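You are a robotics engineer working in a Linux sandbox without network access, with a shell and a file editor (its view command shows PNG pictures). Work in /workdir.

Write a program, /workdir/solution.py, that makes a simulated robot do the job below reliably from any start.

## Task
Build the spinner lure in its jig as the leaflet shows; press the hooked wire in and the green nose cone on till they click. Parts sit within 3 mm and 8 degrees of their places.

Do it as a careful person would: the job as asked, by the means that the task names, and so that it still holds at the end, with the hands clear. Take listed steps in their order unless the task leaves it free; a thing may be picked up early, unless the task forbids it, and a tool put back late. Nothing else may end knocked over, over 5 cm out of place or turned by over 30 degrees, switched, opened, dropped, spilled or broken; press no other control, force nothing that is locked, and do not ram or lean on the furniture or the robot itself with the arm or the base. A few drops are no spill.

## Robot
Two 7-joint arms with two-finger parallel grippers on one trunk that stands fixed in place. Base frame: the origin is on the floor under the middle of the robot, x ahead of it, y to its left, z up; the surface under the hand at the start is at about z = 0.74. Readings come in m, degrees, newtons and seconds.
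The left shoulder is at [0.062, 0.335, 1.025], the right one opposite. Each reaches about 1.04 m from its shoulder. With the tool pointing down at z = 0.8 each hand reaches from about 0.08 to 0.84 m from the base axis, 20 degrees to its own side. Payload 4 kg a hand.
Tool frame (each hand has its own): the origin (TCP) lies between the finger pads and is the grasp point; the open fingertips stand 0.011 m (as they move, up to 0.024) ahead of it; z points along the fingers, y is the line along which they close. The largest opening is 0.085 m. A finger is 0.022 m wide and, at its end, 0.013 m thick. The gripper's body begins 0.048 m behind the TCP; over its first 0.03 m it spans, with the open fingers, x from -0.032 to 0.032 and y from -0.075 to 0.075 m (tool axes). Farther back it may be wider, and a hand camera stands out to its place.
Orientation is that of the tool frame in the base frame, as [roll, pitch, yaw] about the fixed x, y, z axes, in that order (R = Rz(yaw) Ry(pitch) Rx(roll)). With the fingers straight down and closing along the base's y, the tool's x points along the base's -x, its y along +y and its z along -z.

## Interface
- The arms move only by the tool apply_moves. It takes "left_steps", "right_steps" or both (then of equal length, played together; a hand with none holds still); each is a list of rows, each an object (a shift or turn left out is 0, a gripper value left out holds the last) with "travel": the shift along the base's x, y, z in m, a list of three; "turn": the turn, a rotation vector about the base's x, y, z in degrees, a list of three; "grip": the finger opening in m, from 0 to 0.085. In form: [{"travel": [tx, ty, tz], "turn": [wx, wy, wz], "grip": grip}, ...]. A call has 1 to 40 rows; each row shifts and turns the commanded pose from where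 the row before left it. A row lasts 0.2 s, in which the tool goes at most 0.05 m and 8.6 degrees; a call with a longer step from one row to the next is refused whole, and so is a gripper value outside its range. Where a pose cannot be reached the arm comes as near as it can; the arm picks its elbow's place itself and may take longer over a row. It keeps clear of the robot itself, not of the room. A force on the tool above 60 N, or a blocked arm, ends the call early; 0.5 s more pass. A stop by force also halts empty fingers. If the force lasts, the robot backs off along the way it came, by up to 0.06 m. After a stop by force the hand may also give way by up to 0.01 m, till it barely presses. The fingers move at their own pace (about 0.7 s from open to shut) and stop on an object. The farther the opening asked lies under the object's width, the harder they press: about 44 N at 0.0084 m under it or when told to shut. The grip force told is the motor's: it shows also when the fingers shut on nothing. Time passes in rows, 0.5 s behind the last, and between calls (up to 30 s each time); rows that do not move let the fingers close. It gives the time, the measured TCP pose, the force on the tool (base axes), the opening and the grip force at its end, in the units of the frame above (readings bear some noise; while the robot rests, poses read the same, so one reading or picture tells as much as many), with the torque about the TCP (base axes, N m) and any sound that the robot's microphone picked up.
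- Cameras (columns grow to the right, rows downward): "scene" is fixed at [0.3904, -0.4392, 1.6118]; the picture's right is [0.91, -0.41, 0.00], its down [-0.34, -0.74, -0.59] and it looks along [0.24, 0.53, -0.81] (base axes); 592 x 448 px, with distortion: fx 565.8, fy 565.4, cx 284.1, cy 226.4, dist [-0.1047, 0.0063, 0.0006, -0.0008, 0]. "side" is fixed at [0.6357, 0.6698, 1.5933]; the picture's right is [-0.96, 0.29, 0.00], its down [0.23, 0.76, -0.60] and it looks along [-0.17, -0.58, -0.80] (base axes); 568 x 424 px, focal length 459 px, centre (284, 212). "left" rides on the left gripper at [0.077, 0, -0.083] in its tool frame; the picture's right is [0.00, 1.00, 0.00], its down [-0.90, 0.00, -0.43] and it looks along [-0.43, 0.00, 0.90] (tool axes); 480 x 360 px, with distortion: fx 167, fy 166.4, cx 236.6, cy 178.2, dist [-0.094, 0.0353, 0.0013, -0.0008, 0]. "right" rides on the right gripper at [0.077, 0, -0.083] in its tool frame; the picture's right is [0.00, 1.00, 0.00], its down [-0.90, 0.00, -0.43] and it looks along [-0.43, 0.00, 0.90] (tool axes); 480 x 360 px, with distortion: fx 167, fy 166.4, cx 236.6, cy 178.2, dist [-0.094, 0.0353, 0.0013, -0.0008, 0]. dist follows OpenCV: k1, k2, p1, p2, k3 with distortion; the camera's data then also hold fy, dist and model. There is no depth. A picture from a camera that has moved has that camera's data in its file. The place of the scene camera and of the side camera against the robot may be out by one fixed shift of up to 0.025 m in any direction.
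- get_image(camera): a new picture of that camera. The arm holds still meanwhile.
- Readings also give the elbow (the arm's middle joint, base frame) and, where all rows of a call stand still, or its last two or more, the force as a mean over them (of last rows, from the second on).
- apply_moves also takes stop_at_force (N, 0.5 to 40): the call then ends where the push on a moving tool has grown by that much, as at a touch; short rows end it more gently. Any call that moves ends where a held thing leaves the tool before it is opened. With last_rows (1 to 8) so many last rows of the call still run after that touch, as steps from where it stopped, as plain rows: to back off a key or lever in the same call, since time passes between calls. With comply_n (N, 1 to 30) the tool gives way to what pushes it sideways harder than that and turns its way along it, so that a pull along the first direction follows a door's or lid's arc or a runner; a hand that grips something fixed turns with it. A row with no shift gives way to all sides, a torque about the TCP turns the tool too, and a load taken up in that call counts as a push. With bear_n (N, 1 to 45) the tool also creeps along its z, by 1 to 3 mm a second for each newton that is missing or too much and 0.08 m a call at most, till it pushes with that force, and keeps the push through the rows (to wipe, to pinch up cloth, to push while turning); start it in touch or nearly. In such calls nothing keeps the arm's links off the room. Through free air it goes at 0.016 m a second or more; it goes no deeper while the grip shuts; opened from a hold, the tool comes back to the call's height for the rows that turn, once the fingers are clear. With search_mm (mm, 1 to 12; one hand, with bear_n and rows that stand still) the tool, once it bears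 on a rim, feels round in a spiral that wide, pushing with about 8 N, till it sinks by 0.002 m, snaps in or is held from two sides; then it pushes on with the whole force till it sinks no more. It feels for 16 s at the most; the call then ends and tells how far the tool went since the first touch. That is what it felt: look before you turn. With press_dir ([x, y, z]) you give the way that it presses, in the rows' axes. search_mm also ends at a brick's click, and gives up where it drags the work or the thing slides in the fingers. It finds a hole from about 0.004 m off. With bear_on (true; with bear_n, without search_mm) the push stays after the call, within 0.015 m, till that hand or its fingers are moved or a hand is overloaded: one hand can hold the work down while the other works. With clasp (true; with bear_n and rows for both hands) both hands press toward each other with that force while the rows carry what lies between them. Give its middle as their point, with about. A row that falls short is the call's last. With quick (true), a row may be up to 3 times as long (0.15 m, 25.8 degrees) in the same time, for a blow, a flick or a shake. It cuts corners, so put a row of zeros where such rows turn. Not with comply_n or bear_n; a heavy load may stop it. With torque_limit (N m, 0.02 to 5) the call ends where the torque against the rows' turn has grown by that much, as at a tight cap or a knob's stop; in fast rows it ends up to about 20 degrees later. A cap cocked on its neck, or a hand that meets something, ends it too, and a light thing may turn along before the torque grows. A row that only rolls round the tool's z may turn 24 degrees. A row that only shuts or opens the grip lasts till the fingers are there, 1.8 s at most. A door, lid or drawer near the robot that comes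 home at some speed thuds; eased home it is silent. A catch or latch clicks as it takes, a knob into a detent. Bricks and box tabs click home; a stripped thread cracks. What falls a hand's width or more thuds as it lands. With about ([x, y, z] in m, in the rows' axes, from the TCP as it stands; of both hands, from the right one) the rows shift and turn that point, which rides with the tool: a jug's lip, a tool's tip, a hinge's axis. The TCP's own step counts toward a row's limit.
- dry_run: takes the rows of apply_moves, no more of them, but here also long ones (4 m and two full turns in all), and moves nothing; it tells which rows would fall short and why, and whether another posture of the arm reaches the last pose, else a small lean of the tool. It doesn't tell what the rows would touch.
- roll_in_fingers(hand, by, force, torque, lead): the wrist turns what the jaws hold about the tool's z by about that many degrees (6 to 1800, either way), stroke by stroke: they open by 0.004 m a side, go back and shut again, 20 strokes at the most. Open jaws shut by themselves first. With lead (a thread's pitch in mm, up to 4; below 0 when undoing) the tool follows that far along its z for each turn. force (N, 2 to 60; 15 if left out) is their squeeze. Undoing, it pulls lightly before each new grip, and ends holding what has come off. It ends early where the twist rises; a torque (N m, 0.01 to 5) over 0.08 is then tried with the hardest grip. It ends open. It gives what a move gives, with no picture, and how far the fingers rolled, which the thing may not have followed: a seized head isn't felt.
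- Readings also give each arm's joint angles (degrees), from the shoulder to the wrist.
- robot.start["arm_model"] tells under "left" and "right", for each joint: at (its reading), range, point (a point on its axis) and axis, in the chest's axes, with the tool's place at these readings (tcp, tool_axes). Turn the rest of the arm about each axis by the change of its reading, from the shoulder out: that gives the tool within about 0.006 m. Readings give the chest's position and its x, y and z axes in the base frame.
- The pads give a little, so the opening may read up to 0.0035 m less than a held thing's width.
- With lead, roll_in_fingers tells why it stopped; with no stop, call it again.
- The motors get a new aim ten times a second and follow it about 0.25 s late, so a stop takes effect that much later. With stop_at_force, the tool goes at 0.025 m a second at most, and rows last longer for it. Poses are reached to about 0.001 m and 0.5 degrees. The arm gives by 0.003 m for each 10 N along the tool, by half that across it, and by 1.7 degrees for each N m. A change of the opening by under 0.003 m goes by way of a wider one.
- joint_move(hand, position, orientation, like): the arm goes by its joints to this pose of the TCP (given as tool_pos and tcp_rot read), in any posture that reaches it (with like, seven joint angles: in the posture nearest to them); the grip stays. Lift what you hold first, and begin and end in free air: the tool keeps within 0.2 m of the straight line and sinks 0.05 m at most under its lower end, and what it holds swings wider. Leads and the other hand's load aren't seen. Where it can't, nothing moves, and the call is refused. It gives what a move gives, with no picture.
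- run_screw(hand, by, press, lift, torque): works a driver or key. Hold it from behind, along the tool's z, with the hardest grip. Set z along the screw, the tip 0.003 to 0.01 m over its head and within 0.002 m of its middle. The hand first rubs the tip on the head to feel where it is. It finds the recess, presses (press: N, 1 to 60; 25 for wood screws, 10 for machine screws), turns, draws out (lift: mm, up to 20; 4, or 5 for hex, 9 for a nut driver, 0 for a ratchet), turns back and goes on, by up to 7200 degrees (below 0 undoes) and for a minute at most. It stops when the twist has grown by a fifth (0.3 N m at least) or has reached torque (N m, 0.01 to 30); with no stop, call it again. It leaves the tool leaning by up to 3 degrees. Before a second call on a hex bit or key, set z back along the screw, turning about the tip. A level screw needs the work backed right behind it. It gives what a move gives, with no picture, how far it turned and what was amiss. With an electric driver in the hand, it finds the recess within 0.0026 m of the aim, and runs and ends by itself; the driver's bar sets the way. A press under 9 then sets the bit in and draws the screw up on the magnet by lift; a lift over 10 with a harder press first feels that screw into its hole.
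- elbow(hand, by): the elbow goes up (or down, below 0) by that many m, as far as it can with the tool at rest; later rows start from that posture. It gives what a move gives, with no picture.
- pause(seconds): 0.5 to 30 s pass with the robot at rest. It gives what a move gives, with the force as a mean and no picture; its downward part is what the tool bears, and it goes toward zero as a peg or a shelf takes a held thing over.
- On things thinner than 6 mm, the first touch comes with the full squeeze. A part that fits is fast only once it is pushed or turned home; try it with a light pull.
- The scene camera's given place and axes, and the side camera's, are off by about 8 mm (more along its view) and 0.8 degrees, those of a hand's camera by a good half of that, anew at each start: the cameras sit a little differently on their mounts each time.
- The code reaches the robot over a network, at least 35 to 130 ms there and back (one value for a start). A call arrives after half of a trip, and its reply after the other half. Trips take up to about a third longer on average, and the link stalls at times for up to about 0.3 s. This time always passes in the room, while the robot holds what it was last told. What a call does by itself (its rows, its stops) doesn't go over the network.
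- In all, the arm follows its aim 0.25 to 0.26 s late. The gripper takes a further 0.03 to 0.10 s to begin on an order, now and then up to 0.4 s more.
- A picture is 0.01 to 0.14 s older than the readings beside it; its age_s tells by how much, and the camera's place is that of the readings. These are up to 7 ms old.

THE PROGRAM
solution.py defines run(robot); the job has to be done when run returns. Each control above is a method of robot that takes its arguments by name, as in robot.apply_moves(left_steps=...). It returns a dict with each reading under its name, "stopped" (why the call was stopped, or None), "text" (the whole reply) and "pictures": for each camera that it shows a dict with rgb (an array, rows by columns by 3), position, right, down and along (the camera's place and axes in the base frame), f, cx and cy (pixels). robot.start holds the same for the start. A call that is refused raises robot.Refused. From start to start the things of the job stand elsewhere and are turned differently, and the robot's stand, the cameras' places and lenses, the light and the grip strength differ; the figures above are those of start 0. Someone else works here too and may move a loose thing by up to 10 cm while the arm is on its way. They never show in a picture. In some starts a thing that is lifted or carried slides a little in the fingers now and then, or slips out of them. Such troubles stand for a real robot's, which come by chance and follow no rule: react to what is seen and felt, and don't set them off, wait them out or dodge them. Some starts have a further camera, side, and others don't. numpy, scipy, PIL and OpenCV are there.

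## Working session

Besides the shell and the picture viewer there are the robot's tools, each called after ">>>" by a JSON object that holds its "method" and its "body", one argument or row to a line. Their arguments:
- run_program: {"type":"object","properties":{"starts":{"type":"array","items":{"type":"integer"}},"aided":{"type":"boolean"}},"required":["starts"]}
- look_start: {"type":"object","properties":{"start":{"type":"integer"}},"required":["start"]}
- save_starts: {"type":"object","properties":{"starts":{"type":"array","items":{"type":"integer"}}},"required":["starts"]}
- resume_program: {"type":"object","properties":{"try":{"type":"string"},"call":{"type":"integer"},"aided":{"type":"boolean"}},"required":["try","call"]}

Start 0 reads:
time: 0.0
left_tool_pos: [0.4702, 0.4146, 1.0934]
left_tcp_rot: [-180.0, 0.0, -180.0]
left_wrist_force: [-0.1, -0.3, 0.5]
left_wrist_torque: [-0.01, 0.02, -0.03]
left_finger_gap: 0.0849
left_grasp_force: 0.1
left_joint angles: [23.6, 17.8, 50.0, 82.0, -13.5, 86.4, -154.1]
left_elbow: [0.1857, 0.2824, 1.4235]
right_tool_pos: [0.3761, -0.007, 1.0577]
right_tcp_rot: [180.0, 0.1, -180.0]
right_wrist_force: [-0.3, 0.4, 0.2]
right_wrist_torque: [-0.02, -0.01, 0.0]
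right_finger_gap: 0.0855
right_grasp_force: 0.2
right_joint angles: [44.3, 19.8, -1.7, 80.1, 0.6, 80.1, 134.0]
right_elbow: [0.1666, -0.2348, 1.4214]
chest position: [0.0001, -0.0, 1.0248]
chest axes: [[1.0, 0.0, 0.0], [0.0, 1.0, 0.0], [0.0, 0.0, 1.0]]
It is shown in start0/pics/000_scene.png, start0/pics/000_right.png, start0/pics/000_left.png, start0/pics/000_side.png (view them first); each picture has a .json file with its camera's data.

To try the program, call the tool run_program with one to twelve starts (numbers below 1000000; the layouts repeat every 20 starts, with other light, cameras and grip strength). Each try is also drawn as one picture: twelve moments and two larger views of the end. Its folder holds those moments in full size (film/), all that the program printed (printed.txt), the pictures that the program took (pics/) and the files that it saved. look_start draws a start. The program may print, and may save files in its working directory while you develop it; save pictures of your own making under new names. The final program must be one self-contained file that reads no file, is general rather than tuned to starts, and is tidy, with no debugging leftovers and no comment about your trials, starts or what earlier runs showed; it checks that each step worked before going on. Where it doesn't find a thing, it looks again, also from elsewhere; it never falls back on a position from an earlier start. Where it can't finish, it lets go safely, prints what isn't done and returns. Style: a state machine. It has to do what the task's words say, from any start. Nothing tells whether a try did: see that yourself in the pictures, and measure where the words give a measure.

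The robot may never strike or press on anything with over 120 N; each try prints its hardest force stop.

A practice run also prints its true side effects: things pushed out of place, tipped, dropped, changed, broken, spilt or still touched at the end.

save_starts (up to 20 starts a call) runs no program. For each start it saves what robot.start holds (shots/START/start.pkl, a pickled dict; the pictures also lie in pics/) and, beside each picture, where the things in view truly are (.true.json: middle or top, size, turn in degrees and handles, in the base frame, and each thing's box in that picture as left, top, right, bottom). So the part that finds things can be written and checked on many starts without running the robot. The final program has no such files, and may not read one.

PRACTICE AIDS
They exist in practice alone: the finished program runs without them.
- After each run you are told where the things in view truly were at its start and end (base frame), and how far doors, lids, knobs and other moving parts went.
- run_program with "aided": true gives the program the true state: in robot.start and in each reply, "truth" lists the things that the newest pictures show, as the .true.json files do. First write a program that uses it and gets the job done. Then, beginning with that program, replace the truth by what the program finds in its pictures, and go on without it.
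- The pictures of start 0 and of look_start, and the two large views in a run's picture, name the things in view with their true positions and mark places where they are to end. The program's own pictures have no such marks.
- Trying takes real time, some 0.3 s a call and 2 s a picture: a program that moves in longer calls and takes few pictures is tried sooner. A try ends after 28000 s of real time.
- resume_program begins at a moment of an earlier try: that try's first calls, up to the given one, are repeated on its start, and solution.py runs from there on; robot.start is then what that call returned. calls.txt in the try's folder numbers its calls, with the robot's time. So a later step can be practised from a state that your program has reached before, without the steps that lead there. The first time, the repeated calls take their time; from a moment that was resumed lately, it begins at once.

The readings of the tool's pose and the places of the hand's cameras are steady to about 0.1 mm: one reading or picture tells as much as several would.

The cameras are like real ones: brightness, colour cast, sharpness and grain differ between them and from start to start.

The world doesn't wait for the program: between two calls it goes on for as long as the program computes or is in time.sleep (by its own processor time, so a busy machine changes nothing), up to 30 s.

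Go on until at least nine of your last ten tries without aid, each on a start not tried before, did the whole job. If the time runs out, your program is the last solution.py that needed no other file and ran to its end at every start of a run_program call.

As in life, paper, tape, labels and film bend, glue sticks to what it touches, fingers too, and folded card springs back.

```bash
cd /workdir; ls -laR . | head -50; cat start0/pics/*.json; nproc; python3 -c "import cv2, scipy, numpy; print(cv2.__version__, scipy.__version__, numpy.__version__)"
```

```text
.:
total 16
drwxr-xr-x  4 agent agent 4096 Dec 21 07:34 .
drwxr-xr-x 22 root  root  4096 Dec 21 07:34 ..
drwxr-xr-x  2 agent agent 4096 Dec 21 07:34 pics
drwxr-xr-x  3 agent agent 4096 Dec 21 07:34 start0

./pics:
total 8
drwxr-xr-x 2 agent agent 4096 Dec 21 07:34 .
drwxr-xr-x 4 agent agent 4096 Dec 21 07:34 ..

./start0:
total 12
drwxr-xr-x 3 agent agent 4096 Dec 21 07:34 .
drwxr-xr-x 4 agent agent 4096 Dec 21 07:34 ..
drwxr-xr-x 2 agent agent 4096 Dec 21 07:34 pics

./start0/pics:
total 1072
drwxr-xr-x 2 agent agent   4096 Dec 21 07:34 .
drwxr-xr-x 3 agent agent   4096 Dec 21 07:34 ..
-rw-r--r-- 1 agent agent    273 Jan  1  1970 000_left.json
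-rw-r--r-- 1 agent agent 205707 Jan  1  1970 000_left.png
-rw-r--r-- 1 agent agent    274 Jan  1  1970 000_right.json
-rw-r--r-- 1 agent agent 206435 Jan  1  1970 000_right.png
-rw-r--r-- 1 agent agent    276 Jan  1  1970 000_scene.json
-rw-r--r-- 1 agent agent 319120 Jan  1  1970 000_scene.png
-rw-r--r-- 1 agent agent    197 Jan  1  1970 000_side.json
-rw-r--r-- 1 agent agent 332554 Jan  1  1970 000_side.png
{"position": [0.3941, 0.4151, 1.1752], "right": [0.0002, 1.0, 0.0009], "down": [0.9031, -0.0006, 0.4294], "along": [0.4294, 0.0008, -0.9031], "f": 167.0, "cx": 236.6, "cy": 178.2, "fy": 166.4, "dist": [-0.094, 0.0353, 0.0013, -0.0008, 0], "model": "radial", "age_s": 0.032}{"position": [0.2998, -0.0086, 1.1402], "right": [0.0003, 1.0, 0.0005], "down": [0.9028, -0.0005, 0.4302], "along": [0.4302, 0.0002, -0.9028], "f": 167.0, "cx": 236.6, "cy": 178.2, "fy": 166.4, "dist": [-0.094, 0.0353, 0.0013, -0.0008, 0], "model": "radial", "age_s": 0.046}{"position": [0.3904, -0.4392, 1.6118], "right": [0.91, -0.4146, 0.0], "down": [-0.3356, -0.7365, -0.5873], "along": [0.2435, 0.5345, -0.8094], "f": 565.8, "cx": 284.1, "cy": 226.4, "fy": 565.4, "dist": [-0.1047, 0.0063, 0.0006, -0.0008, 0], "model": "radial", "age_s": 0.036}{"position": [0.6357, 0.6698, 1.5933], "right": [-0.9585, 0.2852, 0.0], "down": [0.2272, 0.7638, -0.6041], "along": [-0.1723, -0.579, -0.7969], "f": 459.3, "cx": 284.0, "cy": 212.0, "age_s": 0.049}2
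4.12.0 1.16.1 2.3.5
```

View /workdir/start0/pics/000_scene.png

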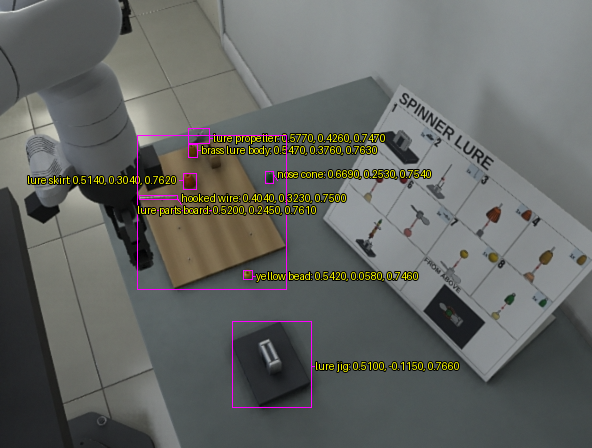

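View /workdir/start0/pics/000_right.png

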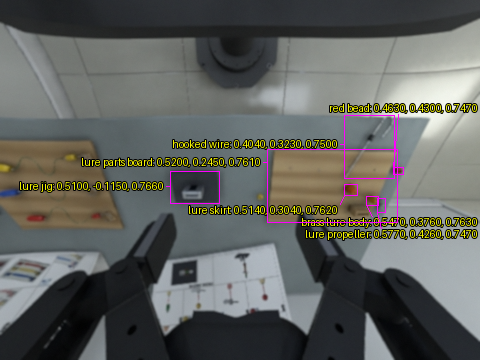

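View /workdir/start0/pics/000_left.png

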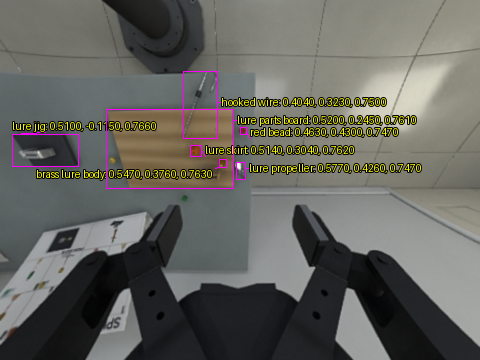

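View /workdir/start0/pics/000_side.png

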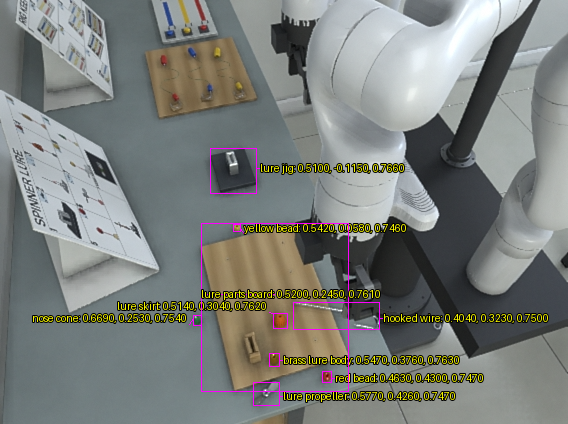

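>>> {"method": "save_starts", "body": {
  "starts": [0,1,2,3,4,5,6,7,8,9,10,11,12,13,14,15,16,17,18,19]
}}

```text
shots/0: start.pkl, pics/000_scene.true.json, pics/000_right.true.json, pics/000_left.true.json, pics/000_side.true.json
shots/1: start.pkl, pics/000_scene.true.json, pics/000_right.true.json, pics/000_left.true.json, pics/000_side.true.json
shots/2: start.pkl, pics/000_scene.true.json, pics/000_right.true.json, pics/000_left.true.json, pics/000_side.true.json
shots/3: start.pkl, pics/000_scene.true.json, pics/000_right.true.json, pics/000_left.true.json, pics/000_side.true.json
shots/4: start.pkl, pics/000_scene.true.json, pics/000_right.true.json, pics/000_left.true.json, pics/000_side.true.json
shots/5: start.pkl, pics/000_scene.true.json, pics/000_right.true.json, pics/000_left.true.json, pics/000_side.true.json
shots/6: start.pkl, pics/000_scene.true.json, pics/000_right.true.json, pics/000_left.true.json, pics/000_side.true.json
shots/7: start.pkl, pics/000_scene.true.json, pics/000_right.true.json, pics/000_left.true.json, pics/000_side.true.json
shots/8: start.pkl, pics/000_scene.true.json, pics/000_right.true.json, pics/000_left.true.json, pics/000_side.true.json
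shots/9: start.pkl, pics/000_scene.true.json, pics/000_right.true.json, pics/000_left.true.json, pics/000_side.true.json
shots/10: start.pkl, pics/000_scene.true.json, pics/000_right.true.json, pics/000_left.true.json, pics/000_side.true.json
shots/11: start.pkl, pics/000_scene.true.json, pics/000_right.true.json, pics/000_left.true.json, pics/000_side.true.json
shots/12: start.pkl, pics/000_scene.true.json, pics/000_right.true.json, pics/000_left.true.json, pics/000_side.true.json
shots/13: start.pkl, pics/000_scene.true.json, pics/000_right.true.json, pics/000_left.true.json, pics/000_side.true.json
shots/14: start.pkl, pics/000_scene.true.json, pics/000_right.true.json, pics/000_left.true.json, pics/000_side.true.json
shots/15: start.pkl, pics/000_scene.true.json, pics/000_right.true.json, pics/000_left.true.json, pics/000_side.true.json
shots/16: start.pkl, pics/000_scene.true.json, pics/000_right.true.json, pics/000_left.true.json, pics/000_side.true.json
shots/17: start.pkl, pics/000_scene.true.json, pics/000_right.true.json, pics/000_left.true.json, pics/000_side.true.json
shots/18: start.pkl, pics/000_scene.true.json, pics/000_right.true.json, pics/000_left.true.json, pics/000_side.true.json
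shots/19: start.pkl, pics/000_scene.true.json, pics/000_right.true.json, pics/000_left.true.json, pics/000_side.true.json
```

```bash
cd /workdir; ls shots/0 shots/0/pics; cat shots/0/pics/000_scene.true.json; echo; cat shots/0/pics/000_side.true.json; python3 -c "
import pickle
d=pickle.load(open('shots/0/start.pkl','rb'))
for k,v in d.items():
    if k=='pictures':
        for c,p in v.items(): print(c,{a:(b if a!='rgb' else b.shape) for a,b in p.items()})
    else: print(k,v)
"
```

```text
shots/0:
pics
start.pkl

shots/0/pics:
000_left.json
000_left.png
000_left.true.json
000_right.json
000_right.png
000_right.true.json
000_scene.json
000_scene.png
000_scene.true.json
000_side.json
000_side.png
000_side.true.json
{"time_s": 0.0, "things": [{"name": "lure skirt", "centre": [0.514, 0.304, 0.762], "size": [0.027, 0.027, 0.026], "yaw": -109.0, "tilt": 0, "foot_top_z": [0.749, 0.775], "box": [183, 173, 196, 189]}, {"name": "brass lure body", "centre": [0.547, 0.376, 0.763], "size": [0.019, 0.019, 0.028], "yaw": 143.0, "tilt": 0, "foot_top_z": [0.749, 0.777], "box": [188, 144, 197, 157]}, {"name": "red bead", "centre": [0.463, 0.43, 0.747], "size": [0.018, 0.018, 0.015], "yaw": 51.0, "tilt": 180, "foot_top_z": [0.74, 0.755]}, {"name": "lure propeller", "centre": [0.577, 0.426, 0.747], "size": [0.056, 0.014, 0.014], "yaw": -157.0, "tilt": 0, "foot_top_z": [0.74, 0.754], "box": [188, 128, 209, 143]}, {"name": "yellow bead", "centre": [0.542, 0.058, 0.746], "size": [0.016, 0.016, 0.013], "yaw": -83.0, "tilt": 0, "foot_top_z": [0.74, 0.753], "box": [243, 270, 252, 279]}, {"name": "hooked wire", "centre": [0.404, 0.323, 0.75], "size": [0.034, 0.012, 0.175], "yaw": 66.0, "tilt": 84, "foot_top_z": [0.734, 0.766], "box": [139, 195, 177, 199]}, {"name": "nose cone", "centre": [0.669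, 0.253, 0.754], "size": [0.015, 0.015, 0.027], "yaw": -156.0, "tilt": 0, "foot_top_z": [0.74, 0.767], "box": [265, 171, 273, 183]}, {"name": "lure jig", "centre": [0.51, -0.115, 0.766], "size": [0.12, 0.09, 0.052], "yaw": -90.0, "tilt": 0, "foot_top_z": [0.74, 0.792], "box": [232, 321, 311, 407]}, {"name": "lure parts board", "centre": [0.52, 0.245, 0.761], "size": [0.32, 0.22, 0.043], "yaw": -90.0, "tilt": 0, "foot_top_z": [0.74, 0.783], "box": [137, 135, 286, 289]}]}
{"time_s": 0.0, "things": [{"name": "lure skirt", "centre": [0.514, 0.304, 0.762], "size": [0.027, 0.027, 0.026], "yaw": -109.0, "tilt": 0, "foot_top_z": [0.749, 0.775], "box": [273, 313, 287, 328]}, {"name": "brass lure body", "centre": [0.547, 0.376, 0.763], "size": [0.019, 0.019, 0.028], "yaw": 143.0, "tilt": 0, "foot_top_z": [0.749, 0.777], "box": [269, 353, 279, 366]}, {"name": "red bead", "centre": [0.463, 0.43, 0.747], "size": [0.018, 0.018, 0.015], "yaw": 51.0, "tilt": 180, "foot_top_z": [0.74, 0.755], "box": [322, 371, 331, 382]}, {"name": "lure propeller", "centre": [0.577, 0.426, 0.747], "size": [0.056, 0.014, 0.014], "yaw": -157.0, "tilt": 0, "foot_top_z": [0.74, 0.754], "box": [253, 382, 279, 405]}, {"name": "yellow bead", "centre": [0.542, 0.058, 0.746], "size": [0.016, 0.016, 0.013], "yaw": -83.0, "tilt": 0, "foot_top_z": [0.74, 0.753], "box": [233, 224, 240, 231]}, {"name": "hooked wire", "centre": [0.404, 0.323, 0.75], "size": [0.034, 0.012, 0.175], "yaw": 66.0, "tilt": 84, "foot_top_z": [0.734, 0.766], "box": [293, 302, 379, 329]}, {"name": "nose cone", "centre": [0.669, 0.253, 0.754], "size": [0.015, 0.015, 0.027], "yaw": -156.0, "tilt": 0, "foot_top_z": [0.74, 0.767], "box": [193, 315, 201, 325]}, {"name": "lure jig", "centre": [0.51, -0.115, 0.766], "size": [0.12, 0.09, 0.052], "yaw":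 -90.0, "tilt": 0, "foot_top_z": [0.74, 0.792], "box": [210, 148, 256, 193]}, {"name": "lure parts board", "centre": [0.52, 0.245, 0.761], "size": [0.32, 0.22, 0.043], "yaw": -90.0, "tilt": 0, "foot_top_z": [0.74, 0.783], "box": [201, 223, 348, 391]}]}stopped None
text time: 0.0
left_tool_pos: [0.4702, 0.4146, 1.0934]
left_tcp_rot: [-180.0, 0.0, -180.0]
left_wrist_force: [-0.1, -0.3, 0.5]
left_wrist_torque: [-0.01, 0.02, -0.03]
left_finger_gap: 0.0849
left_grasp_force: 0.1
left_joint angles: [23.6, 17.8, 50.0, 82.0, -13.5, 86.4, -154.1]
left_elbow: [0.1857, 0.2824, 1.4235]
right_tool_pos: [0.3761, -0.007, 1.0577]
right_tcp_rot: [180.0, 0.1, -180.0]
right_wrist_force: [-0.3, 0.4, 0.2]
right_wrist_torque: [-0.02, -0.01, 0.0]
right_finger_gap: 0.0855
right_grasp_force: 0.2
right_joint angles: [44.3, 19.8, -1.7, 80.1, 0.6, 80.1, 134.0]
right_elbow: [0.1666, -0.2348, 1.4214]
chest position: [0.0001, -0.0, 1.0248]
chest axes: [[1.0, 0.0, 0.0], [0.0, 1.0, 0.0], [0.0, 0.0, 1.0]]
time 0.0
left_tool_pos [0.4702, 0.4146, 1.0934]
left_tcp_rot [-180.0, 0.0, -180.0]
left_wrist_force [-0.1, -0.3, 0.5]
left_wrist_torque [-0.01, 0.02, -0.03]
left_finger_gap 0.0849
left_grasp_force 0.1
left_joint angles [23.6, 17.8, 50.0, 82.0, -13.5, 86.4, -154.1]
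left_elbow [0.1857, 0.2824, 1.4235]
right_tool_pos [0.3761, -0.007, 1.0577]
right_tcp_rot [180.0, 0.1, -180.0]
right_wrist_force [-0.3, 0.4, 0.2]
right_wrist_torque [-0.02, -0.01, 0.0]
right_finger_gap 0.0855
right_grasp_force 0.2
right_joint angles [44.3, 19.8, -1.7, 80.1, 0.6, 80.1, 134.0]
right_elbow [0.1666, -0.2348, 1.4214]
chest position [0.0001, -0.0, 1.0248]
chest axes [[1.0, 0.0, 0.0], [0.0, 1.0, 0.0], [0.0, 0.0, 1.0]]
scene {'position': array([ 0.3904, -0.4392,  1.6118]), 'right': array([ 0.91  , -0.4146,  0.    ]), 'down': array([-0.3356, -0.7365, -0.5873]), 'along': array([ 0.2435,  0.5345, -0.8094]), 'f': 565.8, 'cx': 284.1, 'cy': 226.4, 'fy': 565.4, 'dist': array([-0.1047,  0.0063,  0.0006, -0.0008,  0.    ]), 'model': 'radial', 'age_s': 0.036, 'rgb': (448, 592, 3)}
right {'position': array([ 0.2998, -0.0086,  1.1402]), 'right': array([3.e-04, 1.e+00, 5.e-04]), 'down': array([ 9.028e-01, -5.000e-04,  4.302e-01]), 'along': array([ 4.302e-01,  2.000e-04, -9.028e-01]), 'f': 167.0, 'cx': 236.6, 'cy': 178.2, 'fy': 166.4, 'dist': array([-0.094 ,  0.0353,  0.0013, -0.0008,  0.    ]), 'model': 'radial', 'age_s': 0.046, 'rgb': (360, 480, 3)}
left {'position': array([0.3941, 0.4151, 1.1752]), 'right': array([2.e-04, 1.e+00, 9.e-04]), 'down': array([ 9.031e-01, -6.000e-04,  4.294e-01]), 'along': array([ 4.294e-01,  8.000e-04, -9.031e-01]), 'f': 167.0, 'cx': 236.6, 'cy': 178.2, 'fy': 166.4, 'dist': array([-0.094 ,  0.0353,  0.0013, -0.0008,  0.    ]), 'model': 'radial', 'age_s': 0.032, 'rgb': (360, 480, 3)}
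side {'position': array([0.6357, 0.6698, 1.5933]), 'right': array([-0.9585,  0.2852,  0.    ]), 'down': array([ 0.2272,  0.7638, -0.6041]), 'along': array([-0.1723, -0.579 , -0.7969]), 'f': 459.3, 'cx': 284.0, 'cy': 212.0, 'age_s': 0.049, 'rgb': (424, 568, 3)}
arm_model {'left': {'at': [23.57, 17.78, 49.95, 82.0, -13.54, 86.43, -154.14], 'range': [[-175.0, 175.0], [-126.0, 126.0], [-175.0, 175.0], [2.0, 145.0], [-175.0, 175.0], [-117.0, 117.0], [-175.0, 175.0]], 'point': [[0.06, 0.33, -0.1284], [0.0622, 0.3349, 0.0], [0.1236, 0.3151, 0.2003], [0.1851, 0.2838, 0.3992], [0.3749, 0.3689, 0.3848], [0.4701, 0.4148, 0.3782], [0.4702, 0.4147, 0.2108]], 'axis': [[0.0, 0.0, -1.0], [0.3998, 0.9166, 0.0], [0.2798, -0.1221, 0.9523], [-0.4109, 0.8812, 0.2337], [0.8982, 0.4352, -0.0619], [-0.4361, 0.8999, 0.0001], [0.0003, 0.0002, -1.0]], 'slides': [False, False, False, False, False, False, False], 'tcp': [0.4703, 0.4147, 0.0687], 'tool_axes': [[-1.0, 0.0001, -0.0003], [0.0001, 1.0, 0.0002], [0.0003, 0.0002, -1.0]]}, 'right': {'at': [44.29, 19.78, -1.73, 80.06, 0.65, 80.14, 133.98], 'range': [[-175.0, 175.0], [-126.0, 126.0], [-175.0, 175.0], [2.0, 145.0], [-175.0, 175.0], [-117.0, 117.0], [-175.0, 175.0]], 'point': [[0.06, -0.33, -0.1284], [0.0638, -0.3338, 0.0], [0.1192, -0.2887, 0.198], [0.1656, -0.2345, 0.396], [0.3036, -0.0823, 0.3605], [0.3759, -0.0071, 0.3424], [0.376, -0.007, 0.175]], 'axis': [[0.0, 0.0, 1.0], [-0.6983, 0.7158, 0.0], [-0.2422, -0.2363, -0.941], [-0.7183, 0.6956, 0.0102], [-0.6842, -0.709, 0.1707], [-0.7197, 0.6943, -0.0009], [-0.001, 0.0002, 1.0]], 'slides': [False, False, False, False, False, False, False], 'tcp': [0.3761, -0.007, 0.0329], 'tool_axes': [[-1.0, -0.0001, -0.001], [-0.0001, 1.0, -0.0002], [0.001, -0.0002, -1.0]]}}
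```

```bash
cd /workdir; mkdir -p v; python3 -c "
import pickle, cv2, numpy as np
for k in range(0,20,4):
    rows=[]
    for s in range(k,k+4):
        d=pickle.load(open(f'shots/{s}/start.pkl','rb'))
        ims=[cv2.resize(d['pictures'][c]['rgb'],(592,448)) for c in ['scene','side'] if c in d['pictures']]
        print(s,{c:(p['rgb'].shape,p['f'],np.round(p['position'],2)) for c,p in d['pictures'].items()})
        if len(ims)<2: ims.append(ims[0]*0)
        rows.append(np.hstack(ims))
    cv2.imwrite(f'v/m{k}.png',np.vstack(rows)[:,:,::-1])
d=pickle.load(open(f'shots/0/start.pkl','rb'))
cv2.imwrite('v/a.png',cv2.resize(d['pictures']['scene']['rgb'][70:400,300:592,::-1],None,fx=4,fy=4,interpolation=cv2.INTER_CUBIC))
"
python3 - <<'E'
import json,glob
for s in range(20):
    T={}
    for f in glob.glob(f'/workdir/shots/{s}/pics/*.true.json'):
        for t in json.load(open(f))['things']: T[t['name']]=t
    print(s)
    for n in sorted(T):
        t=T[n]; print('   ',n,t['centre'],t['size'],t['yaw'],t['tilt'],t['foot_top_z'],{k:v for k,v in t.items() if k not in ('name','centre','size','yaw','tilt','foot_top_z','box')})
E
```

```text
0 {'scene': ((448, 592, 3), 565.8, array([ 0.39, -0.44,  1.61])), 'right': ((360, 480, 3), 167.0, array([ 0.3 , -0.01,  1.14])), 'left': ((360, 480, 3), 167.0, array([0.39, 0.42, 1.18])), 'side': ((424, 568, 3), 459.3, array([0.64, 0.67, 1.59]))}
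1 {'scene': ((448, 592, 3), 565.8, array([ 0.25, -0.58,  1.4 ])), 'right': ((360, 480, 3), 167.0, array([ 0.3 , -0.  ,  1.14])), 'left': ((360, 480, 3), 167.0, array([0.39, 0.42, 1.11])), 'side': ((424, 568, 3), 550.7, array([-0.05,  0.71,  1.32]))}
2 {'scene': ((448, 592, 3), 473.7, array([0.19, 0.63, 1.46])), 'right': ((360, 480, 3), 167.0, array([ 0.45, -0.11,  1.09])), 'left': ((360, 480, 3), 167.0, array([0.44, 0.35, 1.09])), 'side': ((424, 568, 3), 582.5, array([0.07, 1.18, 1.95]))}
3 {'scene': ((448, 592, 3), 512.8, array([0.22, 0.64, 1.37])), 'right': ((360, 480, 3), 167.0, array([ 0.44, -0.18,  1.08])), 'left': ((360, 480, 3), 167.0, array([0.35, 0.18, 1.17])), 'side': ((424, 568, 3), 524.6, array([ 0.34, -0.75,  1.34]))}
4 {'scene': ((448, 592, 3), 565.8, array([ 0.2 , -0.58,  1.33])), 'right': ((360, 480, 3), 167.0, array([ 0.38, -0.07,  1.17])), 'left': ((360, 480, 3), 167.0, array([0.37, 0.31, 1.14])), 'side': ((424, 568, 3), 552.9, array([0.67, 0.77, 1.33]))}
5 {'scene': ((448, 592, 3), 565.8, array([ 0.23, -0.55,  1.41])), 'right': ((360, 480, 3), 167.0, array([ 0.38, -0.08,  1.17])), 'left': ((360, 480, 3), 167.0, array([0.48, 0.44, 1.08])), 'side': ((424, 568, 3), 508.6, array([0.03, 0.64, 1.46]))}
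6 {'scene': ((448, 592, 3), 565.8, array([-0.18, -0.27,  1.41])), 'right': ((360, 480, 3), 167.0, array([ 0.37, -0.11,  1.15])), 'left': ((360, 480, 3), 167.0, array([0.45, 0.34, 1.09])), 'side': ((424, 568, 3), 475.6, array([ 0.79, -0.58,  1.41]))}
7 {'scene': ((448, 592, 3), 457.4, array([0.77, 0.65, 1.52])), 'right': ((360, 480, 3), 167.0, array([ 0.37, -0.09,  1.14])), 'left': ((360, 480, 3), 167.0, array([0.34, 0.34, 1.17])), 'side': ((424, 568, 3), 533.5, array([ 0.32, -0.63,  1.43]))}
8 {'scene': ((448, 592, 3), 565.8, array([0.03, 0.94, 1.39])), 'right': ((360, 480, 3), 167.0, array([0.3 , 0.  , 1.11])), 'left': ((360, 480, 3), 167.0, array([0.39, 0.61, 1.15])), 'side': ((424, 568, 3), 582.5, array([0.81, 0.69, 1.59]))}
9 {'scene': ((448, 592, 3), 565.8, array([ 0.13, -0.71,  1.35])), 'right': ((360, 480, 3), 167.0, array([ 0.43, -0.2 ,  1.12])), 'left': ((360, 480, 3), 167.0, array([0.43, 0.19, 1.1 ])), 'side': ((424, 568, 3), 532.2, array([0.6 , 0.71, 1.36]))}
10 {'scene': ((448, 592, 3), 472.3, array([0.44, 0.77, 1.34])), 'right': ((360, 480, 3), 167.0, array([ 0.45, -0.12,  1.08])), 'left': ((360, 480, 3), 167.0, array([0.35, 0.18, 1.17])), 'side': ((424, 568, 3), 582.5, array([0.22, 0.1 , 2.05]))}
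11 {'scene': ((448, 592, 3), 478.4, array([-0.  ,  0.26,  1.56])), 'right': ((360, 480, 3), 167.0, array([ 0.43, -0.2 ,  1.09])), 'left': ((360, 480, 3), 167.0, array([0.41, 0.24, 1.1 ])), 'side': ((424, 568, 3), 490.2, array([ 0.13, -0.39,  1.56]))}
12 {'scene': ((448, 592, 3), 454.1, array([0.06, 0.4 , 1.57])), 'right': ((360, 480, 3), 167.0, array([ 0.42, -0.23,  1.14])), 'left': ((360, 480, 3), 167.0, array([0.4 , 0.26, 1.13])), 'side': ((424, 568, 3), 582.5, array([0.76, 0.63, 1.85]))}
13 {'scene': ((448, 592, 3), 565.8, array([0.03, 0.86, 1.52])), 'right': ((360, 480, 3), 167.0, array([0.3, 0. , 1.1])), 'left': ((360, 480, 3), 167.0, array([0.34, 0.57, 1.18])), 'side': ((424, 568, 3), 435.0, array([0.12, 0.2 , 1.86]))}
14 {'scene': ((448, 592, 3), 472.9, array([ 0.79, -0.42,  1.41])), 'right': ((360, 480, 3), 167.0, array([ 0.36, -0.14,  1.16])), 'left': ((360, 480, 3), 167.0, array([0.4 , 0.27, 1.12])), 'side': ((424, 568, 3), 500.8, array([-0.02, -0.34,  1.56]))}
15 {'scene': ((448, 592, 3), 504.3, array([0.69, 0.49, 1.5 ])), 'right': ((360, 480, 3), 167.0, array([ 0.44, -0.18,  1.08])), 'left': ((360, 480, 3), 167.0, array([0.44, 0.18, 1.11])), 'side': ((424, 568, 3), 567.8, array([-0.21,  0.5 ,  1.46]))}
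16 {'scene': ((448, 592, 3), 460.8, array([-0.14,  0.33,  1.53])), 'right': ((360, 480, 3), 167.0, array([ 0.42, -0.33,  1.07])), 'left': ((360, 480, 3), 167.0, array([0.43, 0.33, 1.14])), 'side': ((424, 568, 3), 474.3, array([ 0.76, -0.33,  1.53]))}
17 {'scene': ((448, 592, 3), 526.8, array([0.  , 0.29, 1.49])), 'right': ((360, 480, 3), 167.0, array([ 0.41, -0.23,  1.1 ])), 'left': ((360, 480, 3), 167.0, array([0.4 , 0.25, 1.07])), 'side': ((424, 568, 3), 496.5, array([ 0.84, -0.56,  1.49]))}
18 {'scene': ((448, 592, 3), 543.2, array([ 0.19, -0.68,  1.37])), 'right': ((360, 480, 3), 167.0, array([ 0.33, -0.21,  1.17])), 'left': ((360, 480, 3), 167.0, array([0.46, 0.11, 1.09])), 'side': ((424, 568, 3), 439.0, array([0.82, 0.26, 1.57]))}
19 {'scene': ((448, 592, 3), 507.7, array([0.12, 0.68, 1.33])), 'right': ((360, 480, 3), 167.0, array([ 0.44, -0.17,  1.11])), 'left': ((360, 480, 3), 167.0, array([0.42, 0.22, 1.11])), 'side': ((424, 568, 3), 582.5, array([ 0.29, -0.71,  1.33]))}
0
    brass lure body [0.547, 0.376, 0.763] [0.019, 0.019, 0.028] 143.0 0 [0.749, 0.777] {}
    hooked wire [0.404, 0.323, 0.75] [0.034, 0.012, 0.175] 66.0 84 [0.734, 0.766] {}
    lure jig [0.51, -0.115, 0.766] [0.12, 0.09, 0.052] -90.0 0 [0.74, 0.792] {}
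    lure parts board [0.52, 0.245, 0.761] [0.32, 0.22, 0.043] -90.0 0 [0.74, 0.783] {}
    lure propeller [0.577, 0.426, 0.747] [0.056, 0.014, 0.014] -157.0 0 [0.74, 0.754] {}
    lure skirt [0.514, 0.304, 0.762] [0.027, 0.027, 0.026] -109.0 0 [0.749, 0.775] {}
    nose cone [0.669, 0.253, 0.754] [0.015, 0.015, 0.027] -156.0 0 [0.74, 0.767] {}
    red bead [0.463, 0.43, 0.747] [0.018, 0.018, 0.015] 51.0 180 [0.74, 0.755] {}
    yellow bead [0.542, 0.058, 0.746] [0.016, 0.016, 0.013] -83.0 0 [0.74, 0.753] {}
1
    brass lure body [0.374, 0.26, 0.763] [0.019, 0.019, 0.028] 177.0 0 [0.749, 0.777] {}
    hooked wire [0.592, 0.219, 0.743] [0.034, 0.012, 0.175] -100.0 92 [0.73, 0.756] {}
    lure jig [0.36, -0.165, 0.766] [0.12, 0.09, 0.052] -90.0 0 [0.74, 0.792] {}
    lure leaflet [0.709, -0.085, 0.873] [0.42, 0.193, 0.265] -93.0 0 [0.74, 1.005] {}
    lure parts board [0.332, 0.212, 0.761] [0.32, 0.22, 0.043] -83.0 0 [0.74, 0.783] {}
    lure propeller [0.362, 0.011, 0.747] [0.056, 0.014, 0.014] -167.0 0 [0.74, 0.754] {}
    lure skirt [0.314, 0.326, 0.762] [0.027, 0.027, 0.026] -31.0 0 [0.749, 0.775] {}
    nose cone [0.3, 0.251, 0.763] [0.015, 0.015, 0.027] 173.0 0 [0.749, 0.776] {}
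    red bead [0.5, 0.006, 0.747] [0.018, 0.018, 0.015] 163.0 0 [0.74, 0.755] {}
    yellow bead [0.49, 0.275, 0.746] [0.016, 0.016, 0.013] 77.0 0 [0.74, 0.753] {}
2
    brass lure body [0.463, 0.193, 0.763] [0.019, 0.019, 0.028] 112.0 0 [0.749, 0.777] {}
    hooked wire [0.385, 0.015, 0.752] [0.034, 0.012, 0.175] -145.0 92 [0.74, 0.764] {}
    lure jig [0.41, -0.265, 0.766] [0.12, 0.09, 0.052] -90.0 0 [0.74, 0.792] {}
    lure leaflet [0.715, -0.009, 0.873] [0.42, 0.193, 0.265] -88.0 0 [0.74, 1.005] {}
    lure parts board [0.374, 0.058, 0.761] [0.32, 0.22, 0.043] -90.0 0 [0.74, 0.783] {}
    lure propeller [0.482, 0.122, 0.756] [0.056, 0.014, 0.014] 88.0 0 [0.749, 0.763] {}
    lure skirt [0.405, 0.281, 0.753] [0.027, 0.027, 0.026] -21.0 0 [0.74, 0.766] {}
    nose cone [0.271, 0.119, 0.763] [0.015, 0.015, 0.027] -86.0 0 [0.749, 0.776] {}
    red bead [0.523, 0.246, 0.747] [0.018, 0.018, 0.015] -123.0 0 [0.74, 0.755] {}
    yellow bead [0.586, -0.056, 0.746] [0.016, 0.016, 0.013] 74.0 0 [0.74, 0.753] {}
3
    brass lure body [0.378, 0.131, 0.754] [0.019, 0.019, 0.028] -48.0 0 [0.74, 0.768] {}
    hooked wire [0.601, -0.049, 0.749] [0.034, 0.012, 0.175] 178.0 86 [0.734, 0.765] {}
    lure jig [0.51, -0.265, 0.766] [0.12, 0.09, 0.052] -90.0 0 [0.74, 0.792] {}
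    lure leaflet [0.825, -0.134, 0.873] [0.42, 0.193, 0.265] -89.0 0 [0.74, 1.005] {}
    lure parts board [0.529, 0.093, 0.761] [0.32, 0.22, 0.043] -88.0 0 [0.74, 0.783] {}
    lure propeller [0.432, 0.183, 0.756] [0.056, 0.014, 0.014] -138.0 0 [0.749, 0.763] {}
    lure skirt [0.538, -0.02, 0.762] [0.027, 0.027, 0.026] 43.0 0 [0.749, 0.775] {}
    nose cone [0.36, 0.047, 0.754] [0.015, 0.015, 0.027] -117.0 0 [0.74, 0.767] {}
    red bead [0.72, 0.135, 0.747] [0.018, 0.018, 0.015] 40.0 0 [0.74, 0.755] {}
    yellow bead [0.366, 0.083, 0.746] [0.016, 0.016, 0.013] -94.0 0 [0.74, 0.753] {}
4
    brass lure body [0.364, 0.116, 0.763] [0.019, 0.019, 0.028] -128.0 0 [0.749, 0.777] {}
    hooked wire [0.519, 0.322, 0.751] [0.034, 0.012, 0.175] -116.0 84 [0.735, 0.767] {}
    lure jig [0.41, -0.165, 0.766] [0.12, 0.09, 0.052] -90.0 0 [0.74, 0.792] {}
    lure leaflet [0.798, 0.029, 0.873] [0.42, 0.193, 0.265] -87.0 0 [0.74, 1.005] {}
    lure parts board [0.42, 0.195, 0.761] [0.32, 0.22, 0.043] -90.0 0 [0.74, 0.783] {}
    lure propeller [0.27, 0.312, 0.747] [0.056, 0.014, 0.014] 83.0 0 [0.74, 0.754] {}
    lure skirt [0.568, 0.237, 0.753] [0.027, 0.027, 0.026] -2.0 0 [0.74, 0.766] {}
    nose cone [0.62, 0.093, 0.754] [0.015, 0.015, 0.027] 43.0 0 [0.74, 0.767] {}
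    red bead [0.426, 0.162, 0.756] [0.018, 0.018, 0.015] 111.0 0 [0.749, 0.764] {}
    yellow bead [0.492, 0.082, 0.755] [0.016, 0.016, 0.013] -21.0 0 [0.749, 0.762] {}
5
    brass lure body [0.536, -0.003, 0.754] [0.019, 0.019, 0.028] 161.0 0 [0.74, 0.768] {}
    hooked wire [0.515, 0.374, 0.743] [0.034, 0.012, 0.175] 85.0 92 [0.73, 0.756] {}
    lure jig [0.41, -0.165, 0.766] [0.12, 0.09, 0.052] -90.0 0 [0.74, 0.792] {}
    lure leaflet [0.738, 0.035, 0.873] [0.42, 0.193, 0.265] -78.0 0 [0.74, 1.005] {}
    lure parts board [0.42, 0.195, 0.761] [0.32, 0.22, 0.043] -90.0 0 [0.74, 0.783] {}
    lure propeller [0.453, 0.021, 0.747] [0.056, 0.014, 0.014] 157.0 85 [0.739, 0.755] {}
    lure skirt [0.312, 0.182, 0.762] [0.027, 0.027, 0.026] -126.0 0 [0.749, 0.775] {}
    nose cone [0.378, 0.081, 0.763] [0.015, 0.015, 0.027] -142.0 0 [0.749, 0.776] {}
    red bead [0.562, 0.155, 0.747] [0.018, 0.018, 0.015] -139.0 0 [0.74, 0.755] {}
    yellow bead [0.338, 0.395, 0.746] [0.016, 0.016, 0.013] -105.0 0 [0.74, 0.753] {}
6
    brass lure body [0.399, -0.001, 0.754] [0.019, 0.019, 0.028] -40.0 0 [0.74, 0.768] {}
    hooked wire [0.396, 0.184, 0.749] [0.034, 0.012, 0.175] 92.0 84 [0.733, 0.764] {}
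    lure jig [0.51, -0.215, 0.766] [0.12, 0.09, 0.052] -90.0 0 [0.74, 0.792] {}
    lure parts board [0.52, 0.145, 0.761] [0.32, 0.22, 0.043] -90.0 0 [0.74, 0.783] {}
    lure propeller [0.569, 0.349, 0.747] [0.056, 0.014, 0.014] 0.0 0 [0.74, 0.754] {}
    lure skirt [0.541, 0.057, 0.762] [0.027, 0.027, 0.026] 57.0 0 [0.749, 0.775] {}
    nose cone [0.525, 0.183, 0.763] [0.015, 0.015, 0.027] 84.0 0 [0.749, 0.776] {}
    red bead [0.661, 0.22, 0.747] [0.018, 0.018, 0.015] -72.0 0 [0.74, 0.755] {}
    yellow bead [0.378, 0.292, 0.746] [0.016, 0.016, 0.013] -53.0 0 [0.74, 0.753] {}
7
    brass lure body [0.684, 0.184, 0.754] [0.019, 0.019, 0.028] 88.0 0 [0.74, 0.768] {}
    hooked wire [0.495, 0.349, 0.75] [0.034, 0.012, 0.175] -174.0 96 [0.731, 0.769] {}
    lure jig [0.51, -0.165, 0.766] [0.12, 0.09, 0.052] -90.0 0 [0.74, 0.792] {}
    lure leaflet [0.802, -0.103, 0.873] [0.42, 0.193, 0.265] -86.0 0 [0.74, 1.005] {}
    lure parts board [0.52, 0.195, 0.761] [0.32, 0.22, 0.043] -90.0 0 [0.74, 0.783] {}
    lure propeller [0.525, 0.052, 0.756] [0.056, 0.014, 0.014] 43.0 0 [0.749, 0.763] {}
    lure skirt [0.66, 0.365, 0.753] [0.027, 0.027, 0.026] -12.0 0 [0.74, 0.766] {}
    nose cone [0.392, 0.043, 0.754] [0.015, 0.015, 0.027] -1.0 0 [0.74, 0.767] {}
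    red bead [0.504, 0.23, 0.756] [0.018, 0.018, 0.015] 83.0 0 [0.749, 0.764] {}
    yellow bead [0.488, 0.144, 0.755] [0.016, 0.016, 0.013] 120.0 0 [0.749, 0.762] {}
8
    brass lure body [0.405, 0.428, 0.754] [0.019, 0.019, 0.028] 18.0 0 [0.74, 0.768] {}
    hooked wire [0.35, 0.143, 0.747] [0.034, 0.012, 0.175] -26.0 94 [0.735, 0.759] {}
    lure jig [0.46, -0.115, 0.766] [0.12, 0.09, 0.052] -90.0 0 [0.74, 0.792] {}
    lure leaflet [0.76, -0.021, 0.873] [0.42, 0.193, 0.265] -86.0 0 [0.74, 1.005] {}
    lure parts board [0.47, 0.245, 0.761] [0.32, 0.22, 0.043] -90.0 0 [0.74, 0.783] {}
    lure propeller [0.353, 0.235, 0.749] [0.056, 0.014, 0.014] 14.0 34 [0.737, 0.761] {}
    lure skirt [0.34, 0.19, 0.753] [0.027, 0.027, 0.026] 151.0 0 [0.74, 0.766] {}
    nose cone [0.329, 0.378, 0.754] [0.015, 0.015, 0.027] 136.0 0 [0.74, 0.767] {}
    red bead [0.616, 0.301, 0.747] [0.018, 0.018, 0.015] -142.0 0 [0.74, 0.755] {}
    yellow bead [0.45, 0.363, 0.755] [0.016, 0.016, 0.013] 30.0 0 [0.749, 0.762] {}
9
    brass lure body [0.294, 0.087, 0.754] [0.019, 0.019, 0.028] -107.0 0 [0.74, 0.768] {}
    hooked wire [0.334, 0.235, 0.745] [0.034, 0.012, 0.175] 171.0 103 [0.715, 0.776] {}
    lure jig [0.41, -0.315, 0.766] [0.12, 0.09, 0.052] -90.0 0 [0.74, 0.792] {}
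    lure leaflet [0.77, -0.14, 0.873] [0.42, 0.193, 0.265] -90.0 0 [0.74, 1.005] {}
    lure parts board [0.42, 0.045, 0.761] [0.32, 0.22, 0.043] -90.0 0 [0.74, 0.783] {}
    lure propeller [0.41, 0.213, 0.749] [0.056, 0.014, 0.014] -102.0 31 [0.737, 0.761] {}
    lure skirt [0.299, -0.059, 0.758] [0.027, 0.027, 0.026] -157.0 29 [0.738, 0.778] {}
    nose cone [0.469, 0.241, 0.754] [0.015, 0.015, 0.027] 158.0 0 [0.74, 0.767] {}
    red bead [0.391, 0.061, 0.756] [0.018, 0.018, 0.015] -82.0 0 [0.749, 0.764] {}
    yellow bead [0.552, 0.088, 0.746] [0.016, 0.016, 0.013] -175.0 0 [0.74, 0.753] {}
10
    brass lure body [0.521, 0.086, 0.763] [0.019, 0.019, 0.028] -129.0 0 [0.749, 0.777] {}
    hooked wire [0.676, 0.301, 0.746] [0.034, 0.012, 0.175] -34.0 87 [0.735, 0.758] {}
    lure jig [0.51, -0.215, 0.766] [0.12, 0.09, 0.052] -90.0 0 [0.74, 0.792] {}
    lure leaflet [0.851, -0.034, 0.873] [0.42, 0.193, 0.265] -104.0 0 [0.74, 1.005] {}
    lure parts board [0.52, 0.145, 0.761] [0.32, 0.22, 0.043] -90.0 0 [0.74, 0.783] {}
    lure propeller [0.47, 0.125, 0.756] [0.056, 0.014, 0.014] -8.0 0 [0.749, 0.763] {}
    lure skirt [0.663, 0.026, 0.753] [0.027, 0.027, 0.026] -14.0 0 [0.74, 0.766] {}
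    nose cone [0.667, 0.174, 0.754] [0.015, 0.015, 0.027] -54.0 0 [0.74, 0.767] {}
    red bead [0.368, 0.216, 0.747] [0.018, 0.018, 0.015] 113.0 0 [0.74, 0.755] {}
    yellow bead [0.623, 0.046, 0.755] [0.016, 0.016, 0.013] -93.0 0 [0.749, 0.762] {}
11
    blue beaded hook [0.412, -0.526, 0.756] [0.067, 0.033, 0.014] -96.0 0 [0.749, 0.763] {}
    brass lure body [0.28, 0.266, 0.754] [0.019, 0.019, 0.028] 154.0 0 [0.74, 0.768] {}
    hooked wire [0.408, -0.016, 0.748] [0.034, 0.012, 0.175] 111.0 86 [0.735, 0.761] {}
    lure jig [0.41, -0.215, 0.766] [0.12, 0.09, 0.052] -90.0 0 [0.74, 0.792] {}
    lure leaflet [0.758, 0.029, 0.873] [0.42, 0.193, 0.265] -79.0 0 [0.74, 1.005] {}
    lure parts board [0.42, 0.145, 0.761] [0.32, 0.22, 0.043] -90.0 0 [0.74, 0.783] {}
    lure propeller [0.52, 0.124, 0.756] [0.056, 0.014, 0.014] 168.0 0 [0.749, 0.763] {}
    lure skirt [0.593, 0.202, 0.753] [0.027, 0.027, 0.026] -178.0 0 [0.74, 0.766] {}
    nose cone [0.391, 0.055, 0.763] [0.015, 0.015, 0.027] 36.0 0 [0.749, 0.776] {}
    red bead [0.351, 0.178, 0.757] [0.018, 0.018, 0.015] 11.0 4 [0.748, 0.765] {}
    red beaded hook [0.509, -0.512, 0.756] [0.067, 0.033, 0.014] -76.0 0 [0.749, 0.763] {}
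    yellow bead [0.522, -0.028, 0.748] [0.016, 0.016, 0.013] 69.0 45 [0.736, 0.759] {}
    yellow beaded hook [0.327, -0.508, 0.756] [0.067, 0.033, 0.014] -82.0 0 [0.749, 0.763] {}
12
    brass lure body [0.502, -0.063, 0.754] [0.019, 0.019, 0.028] -162.0 0 [0.74, 0.768] {}
    hooked wire [0.277, 0.207, 0.75] [0.034, 0.012, 0.175] -100.0 95 [0.732, 0.768] {}
    lure jig [0.36, -0.265, 0.766] [0.12, 0.09, 0.052] -90.0 0 [0.74, 0.792] {}
    lure leaflet [0.705, -0.032, 0.873] [0.42, 0.193, 0.265] -76.0 0 [0.74, 1.005] {}
    lure parts board [0.356, 0.07, 0.761] [0.32, 0.22, 0.043] -92.0 0 [0.74, 0.783] {}
    lure propeller [0.435, 0.273, 0.747] [0.056, 0.014, 0.014] 164.0 0 [0.74, 0.754] {}
    lure skirt [0.392, 0.151, 0.762] [0.027, 0.027, 0.026] 139.0 0 [0.749, 0.775] {}
    nose cone [0.5, 0.028, 0.754] [0.015, 0.015, 0.027] -94.0 0 [0.74, 0.767] {}
    red bead [0.424, -0.057, 0.756] [0.018, 0.018, 0.015] 144.0 0 [0.749, 0.764] {}
    yellow bead [0.506, 0.236, 0.746] [0.016, 0.016, 0.013] 113.0 0 [0.74, 0.753] {}
13
    brass lure body [0.464, 0.176, 0.763] [0.019, 0.019, 0.028] 57.0 0 [0.749, 0.777] {}
    hooked wire [0.537, 0.058, 0.743] [0.034, 0.012, 0.175] 0.0 92 [0.73, 0.756] {}
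    lure jig [0.36, -0.165, 0.766] [0.12, 0.09, 0.052] -90.0 0 [0.74, 0.792] {}
    lure leaflet [0.729, -0.065, 0.873] [0.42, 0.193, 0.265] -84.0 0 [0.74, 1.005] {}
    lure parts board [0.37, 0.195, 0.761] [0.32, 0.22, 0.043] -90.0 0 [0.74, 0.783] {}
    lure propeller [0.362, 0.161, 0.756] [0.056, 0.014, 0.014] 161.0 0 [0.749, 0.763] {}
    lure skirt [0.389, 0.264, 0.762] [0.027, 0.027, 0.026] -14.0 0 [0.749, 0.775] {}
    nose cone [0.458, 0.386, 0.754] [0.015, 0.015, 0.027] 16.0 0 [0.74, 0.767] {}
    red bead [0.444, 0.256, 0.756] [0.018, 0.018, 0.015] 89.0 0 [0.749, 0.764] {}
    yellow bead [0.225, 0.196, 0.746] [0.016, 0.016, 0.013] -150.0 0 [0.74, 0.753] {}
14
    brass lure body [0.373, 0.29, 0.754] [0.019, 0.019, 0.028] -34.0 0 [0.74, 0.768] {}
    hooked wire [0.282, 0.083, 0.747] [0.034, 0.012, 0.175] 99.0 86 [0.732, 0.762] {}
    lure jig [0.41, -0.265, 0.766] [0.12, 0.09, 0.052] -90.0 0 [0.74, 0.792] {}
    lure leaflet [0.684, -0.051, 0.873] [0.42, 0.193, 0.265] -90.0 0 [0.74, 1.005] {}
    lure parts board [0.42, 0.095, 0.761] [0.32, 0.22, 0.043] -90.0 0 [0.74, 0.783] {}
    lure propeller [0.383, -0.073, 0.749] [0.056, 0.014, 0.014] 73.0 31 [0.737, 0.761] {}
    lure skirt [0.267, 0.228, 0.753] [0.027, 0.027, 0.026] -77.0 0 [0.74, 0.766] {}
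    nose cone [0.497, 0.253, 0.763] [0.015, 0.015, 0.027] -157.0 0 [0.749, 0.776] {}
    red bead [0.608, 0.212, 0.747] [0.018, 0.018, 0.015] 85.0 0 [0.74, 0.755] {}
    yellow bead [0.496, -0.083, 0.746] [0.016, 0.016, 0.013] 18.0 0 [0.74, 0.753] {}
15
    brass lure body [0.415, 0.037, 0.763] [0.019, 0.019, 0.028] -32.0 0 [0.749, 0.777] {}
    hooked wire [0.432, 0.279, 0.747] [0.034, 0.012, 0.175] -39.0 86 [0.733, 0.762] {}
    lure jig [0.36, -0.265, 0.766] [0.12, 0.09, 0.052] -90.0 0 [0.74, 0.792] {}
    lure leaflet [0.647, -0.096, 0.873] [0.42, 0.193, 0.265] -88.0 0 [0.74, 1.005] {}
    lure parts board [0.33, 0.104, 0.761] [0.32, 0.22, 0.043] -90.0 0 [0.74, 0.783] {}
    lure propeller [0.477, 0.123, 0.747] [0.056, 0.014, 0.014] 55.0 0 [0.74, 0.754] {}
    lure skirt [0.504, -0.063, 0.753] [0.027, 0.027, 0.026] 113.0 0 [0.74, 0.766] {}
    nose cone [0.487, 0.045, 0.754] [0.015, 0.015, 0.027] 42.0 0 [0.74, 0.767] {}
    red bead [0.276, 0.08, 0.756] [0.018, 0.018, 0.015] -148.0 0 [0.749, 0.764] {}
    yellow bead [0.23, 0.24, 0.755] [0.016, 0.016, 0.013] -81.0 0 [0.749, 0.762] {}
16
    blue beaded hook [0.362, -0.526, 0.756] [0.067, 0.033, 0.014] -96.0 0 [0.749, 0.763] {}Traceback (most recent call last):
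  File "<stdin>", line 8, in <module>
KeyError: 'size'
```

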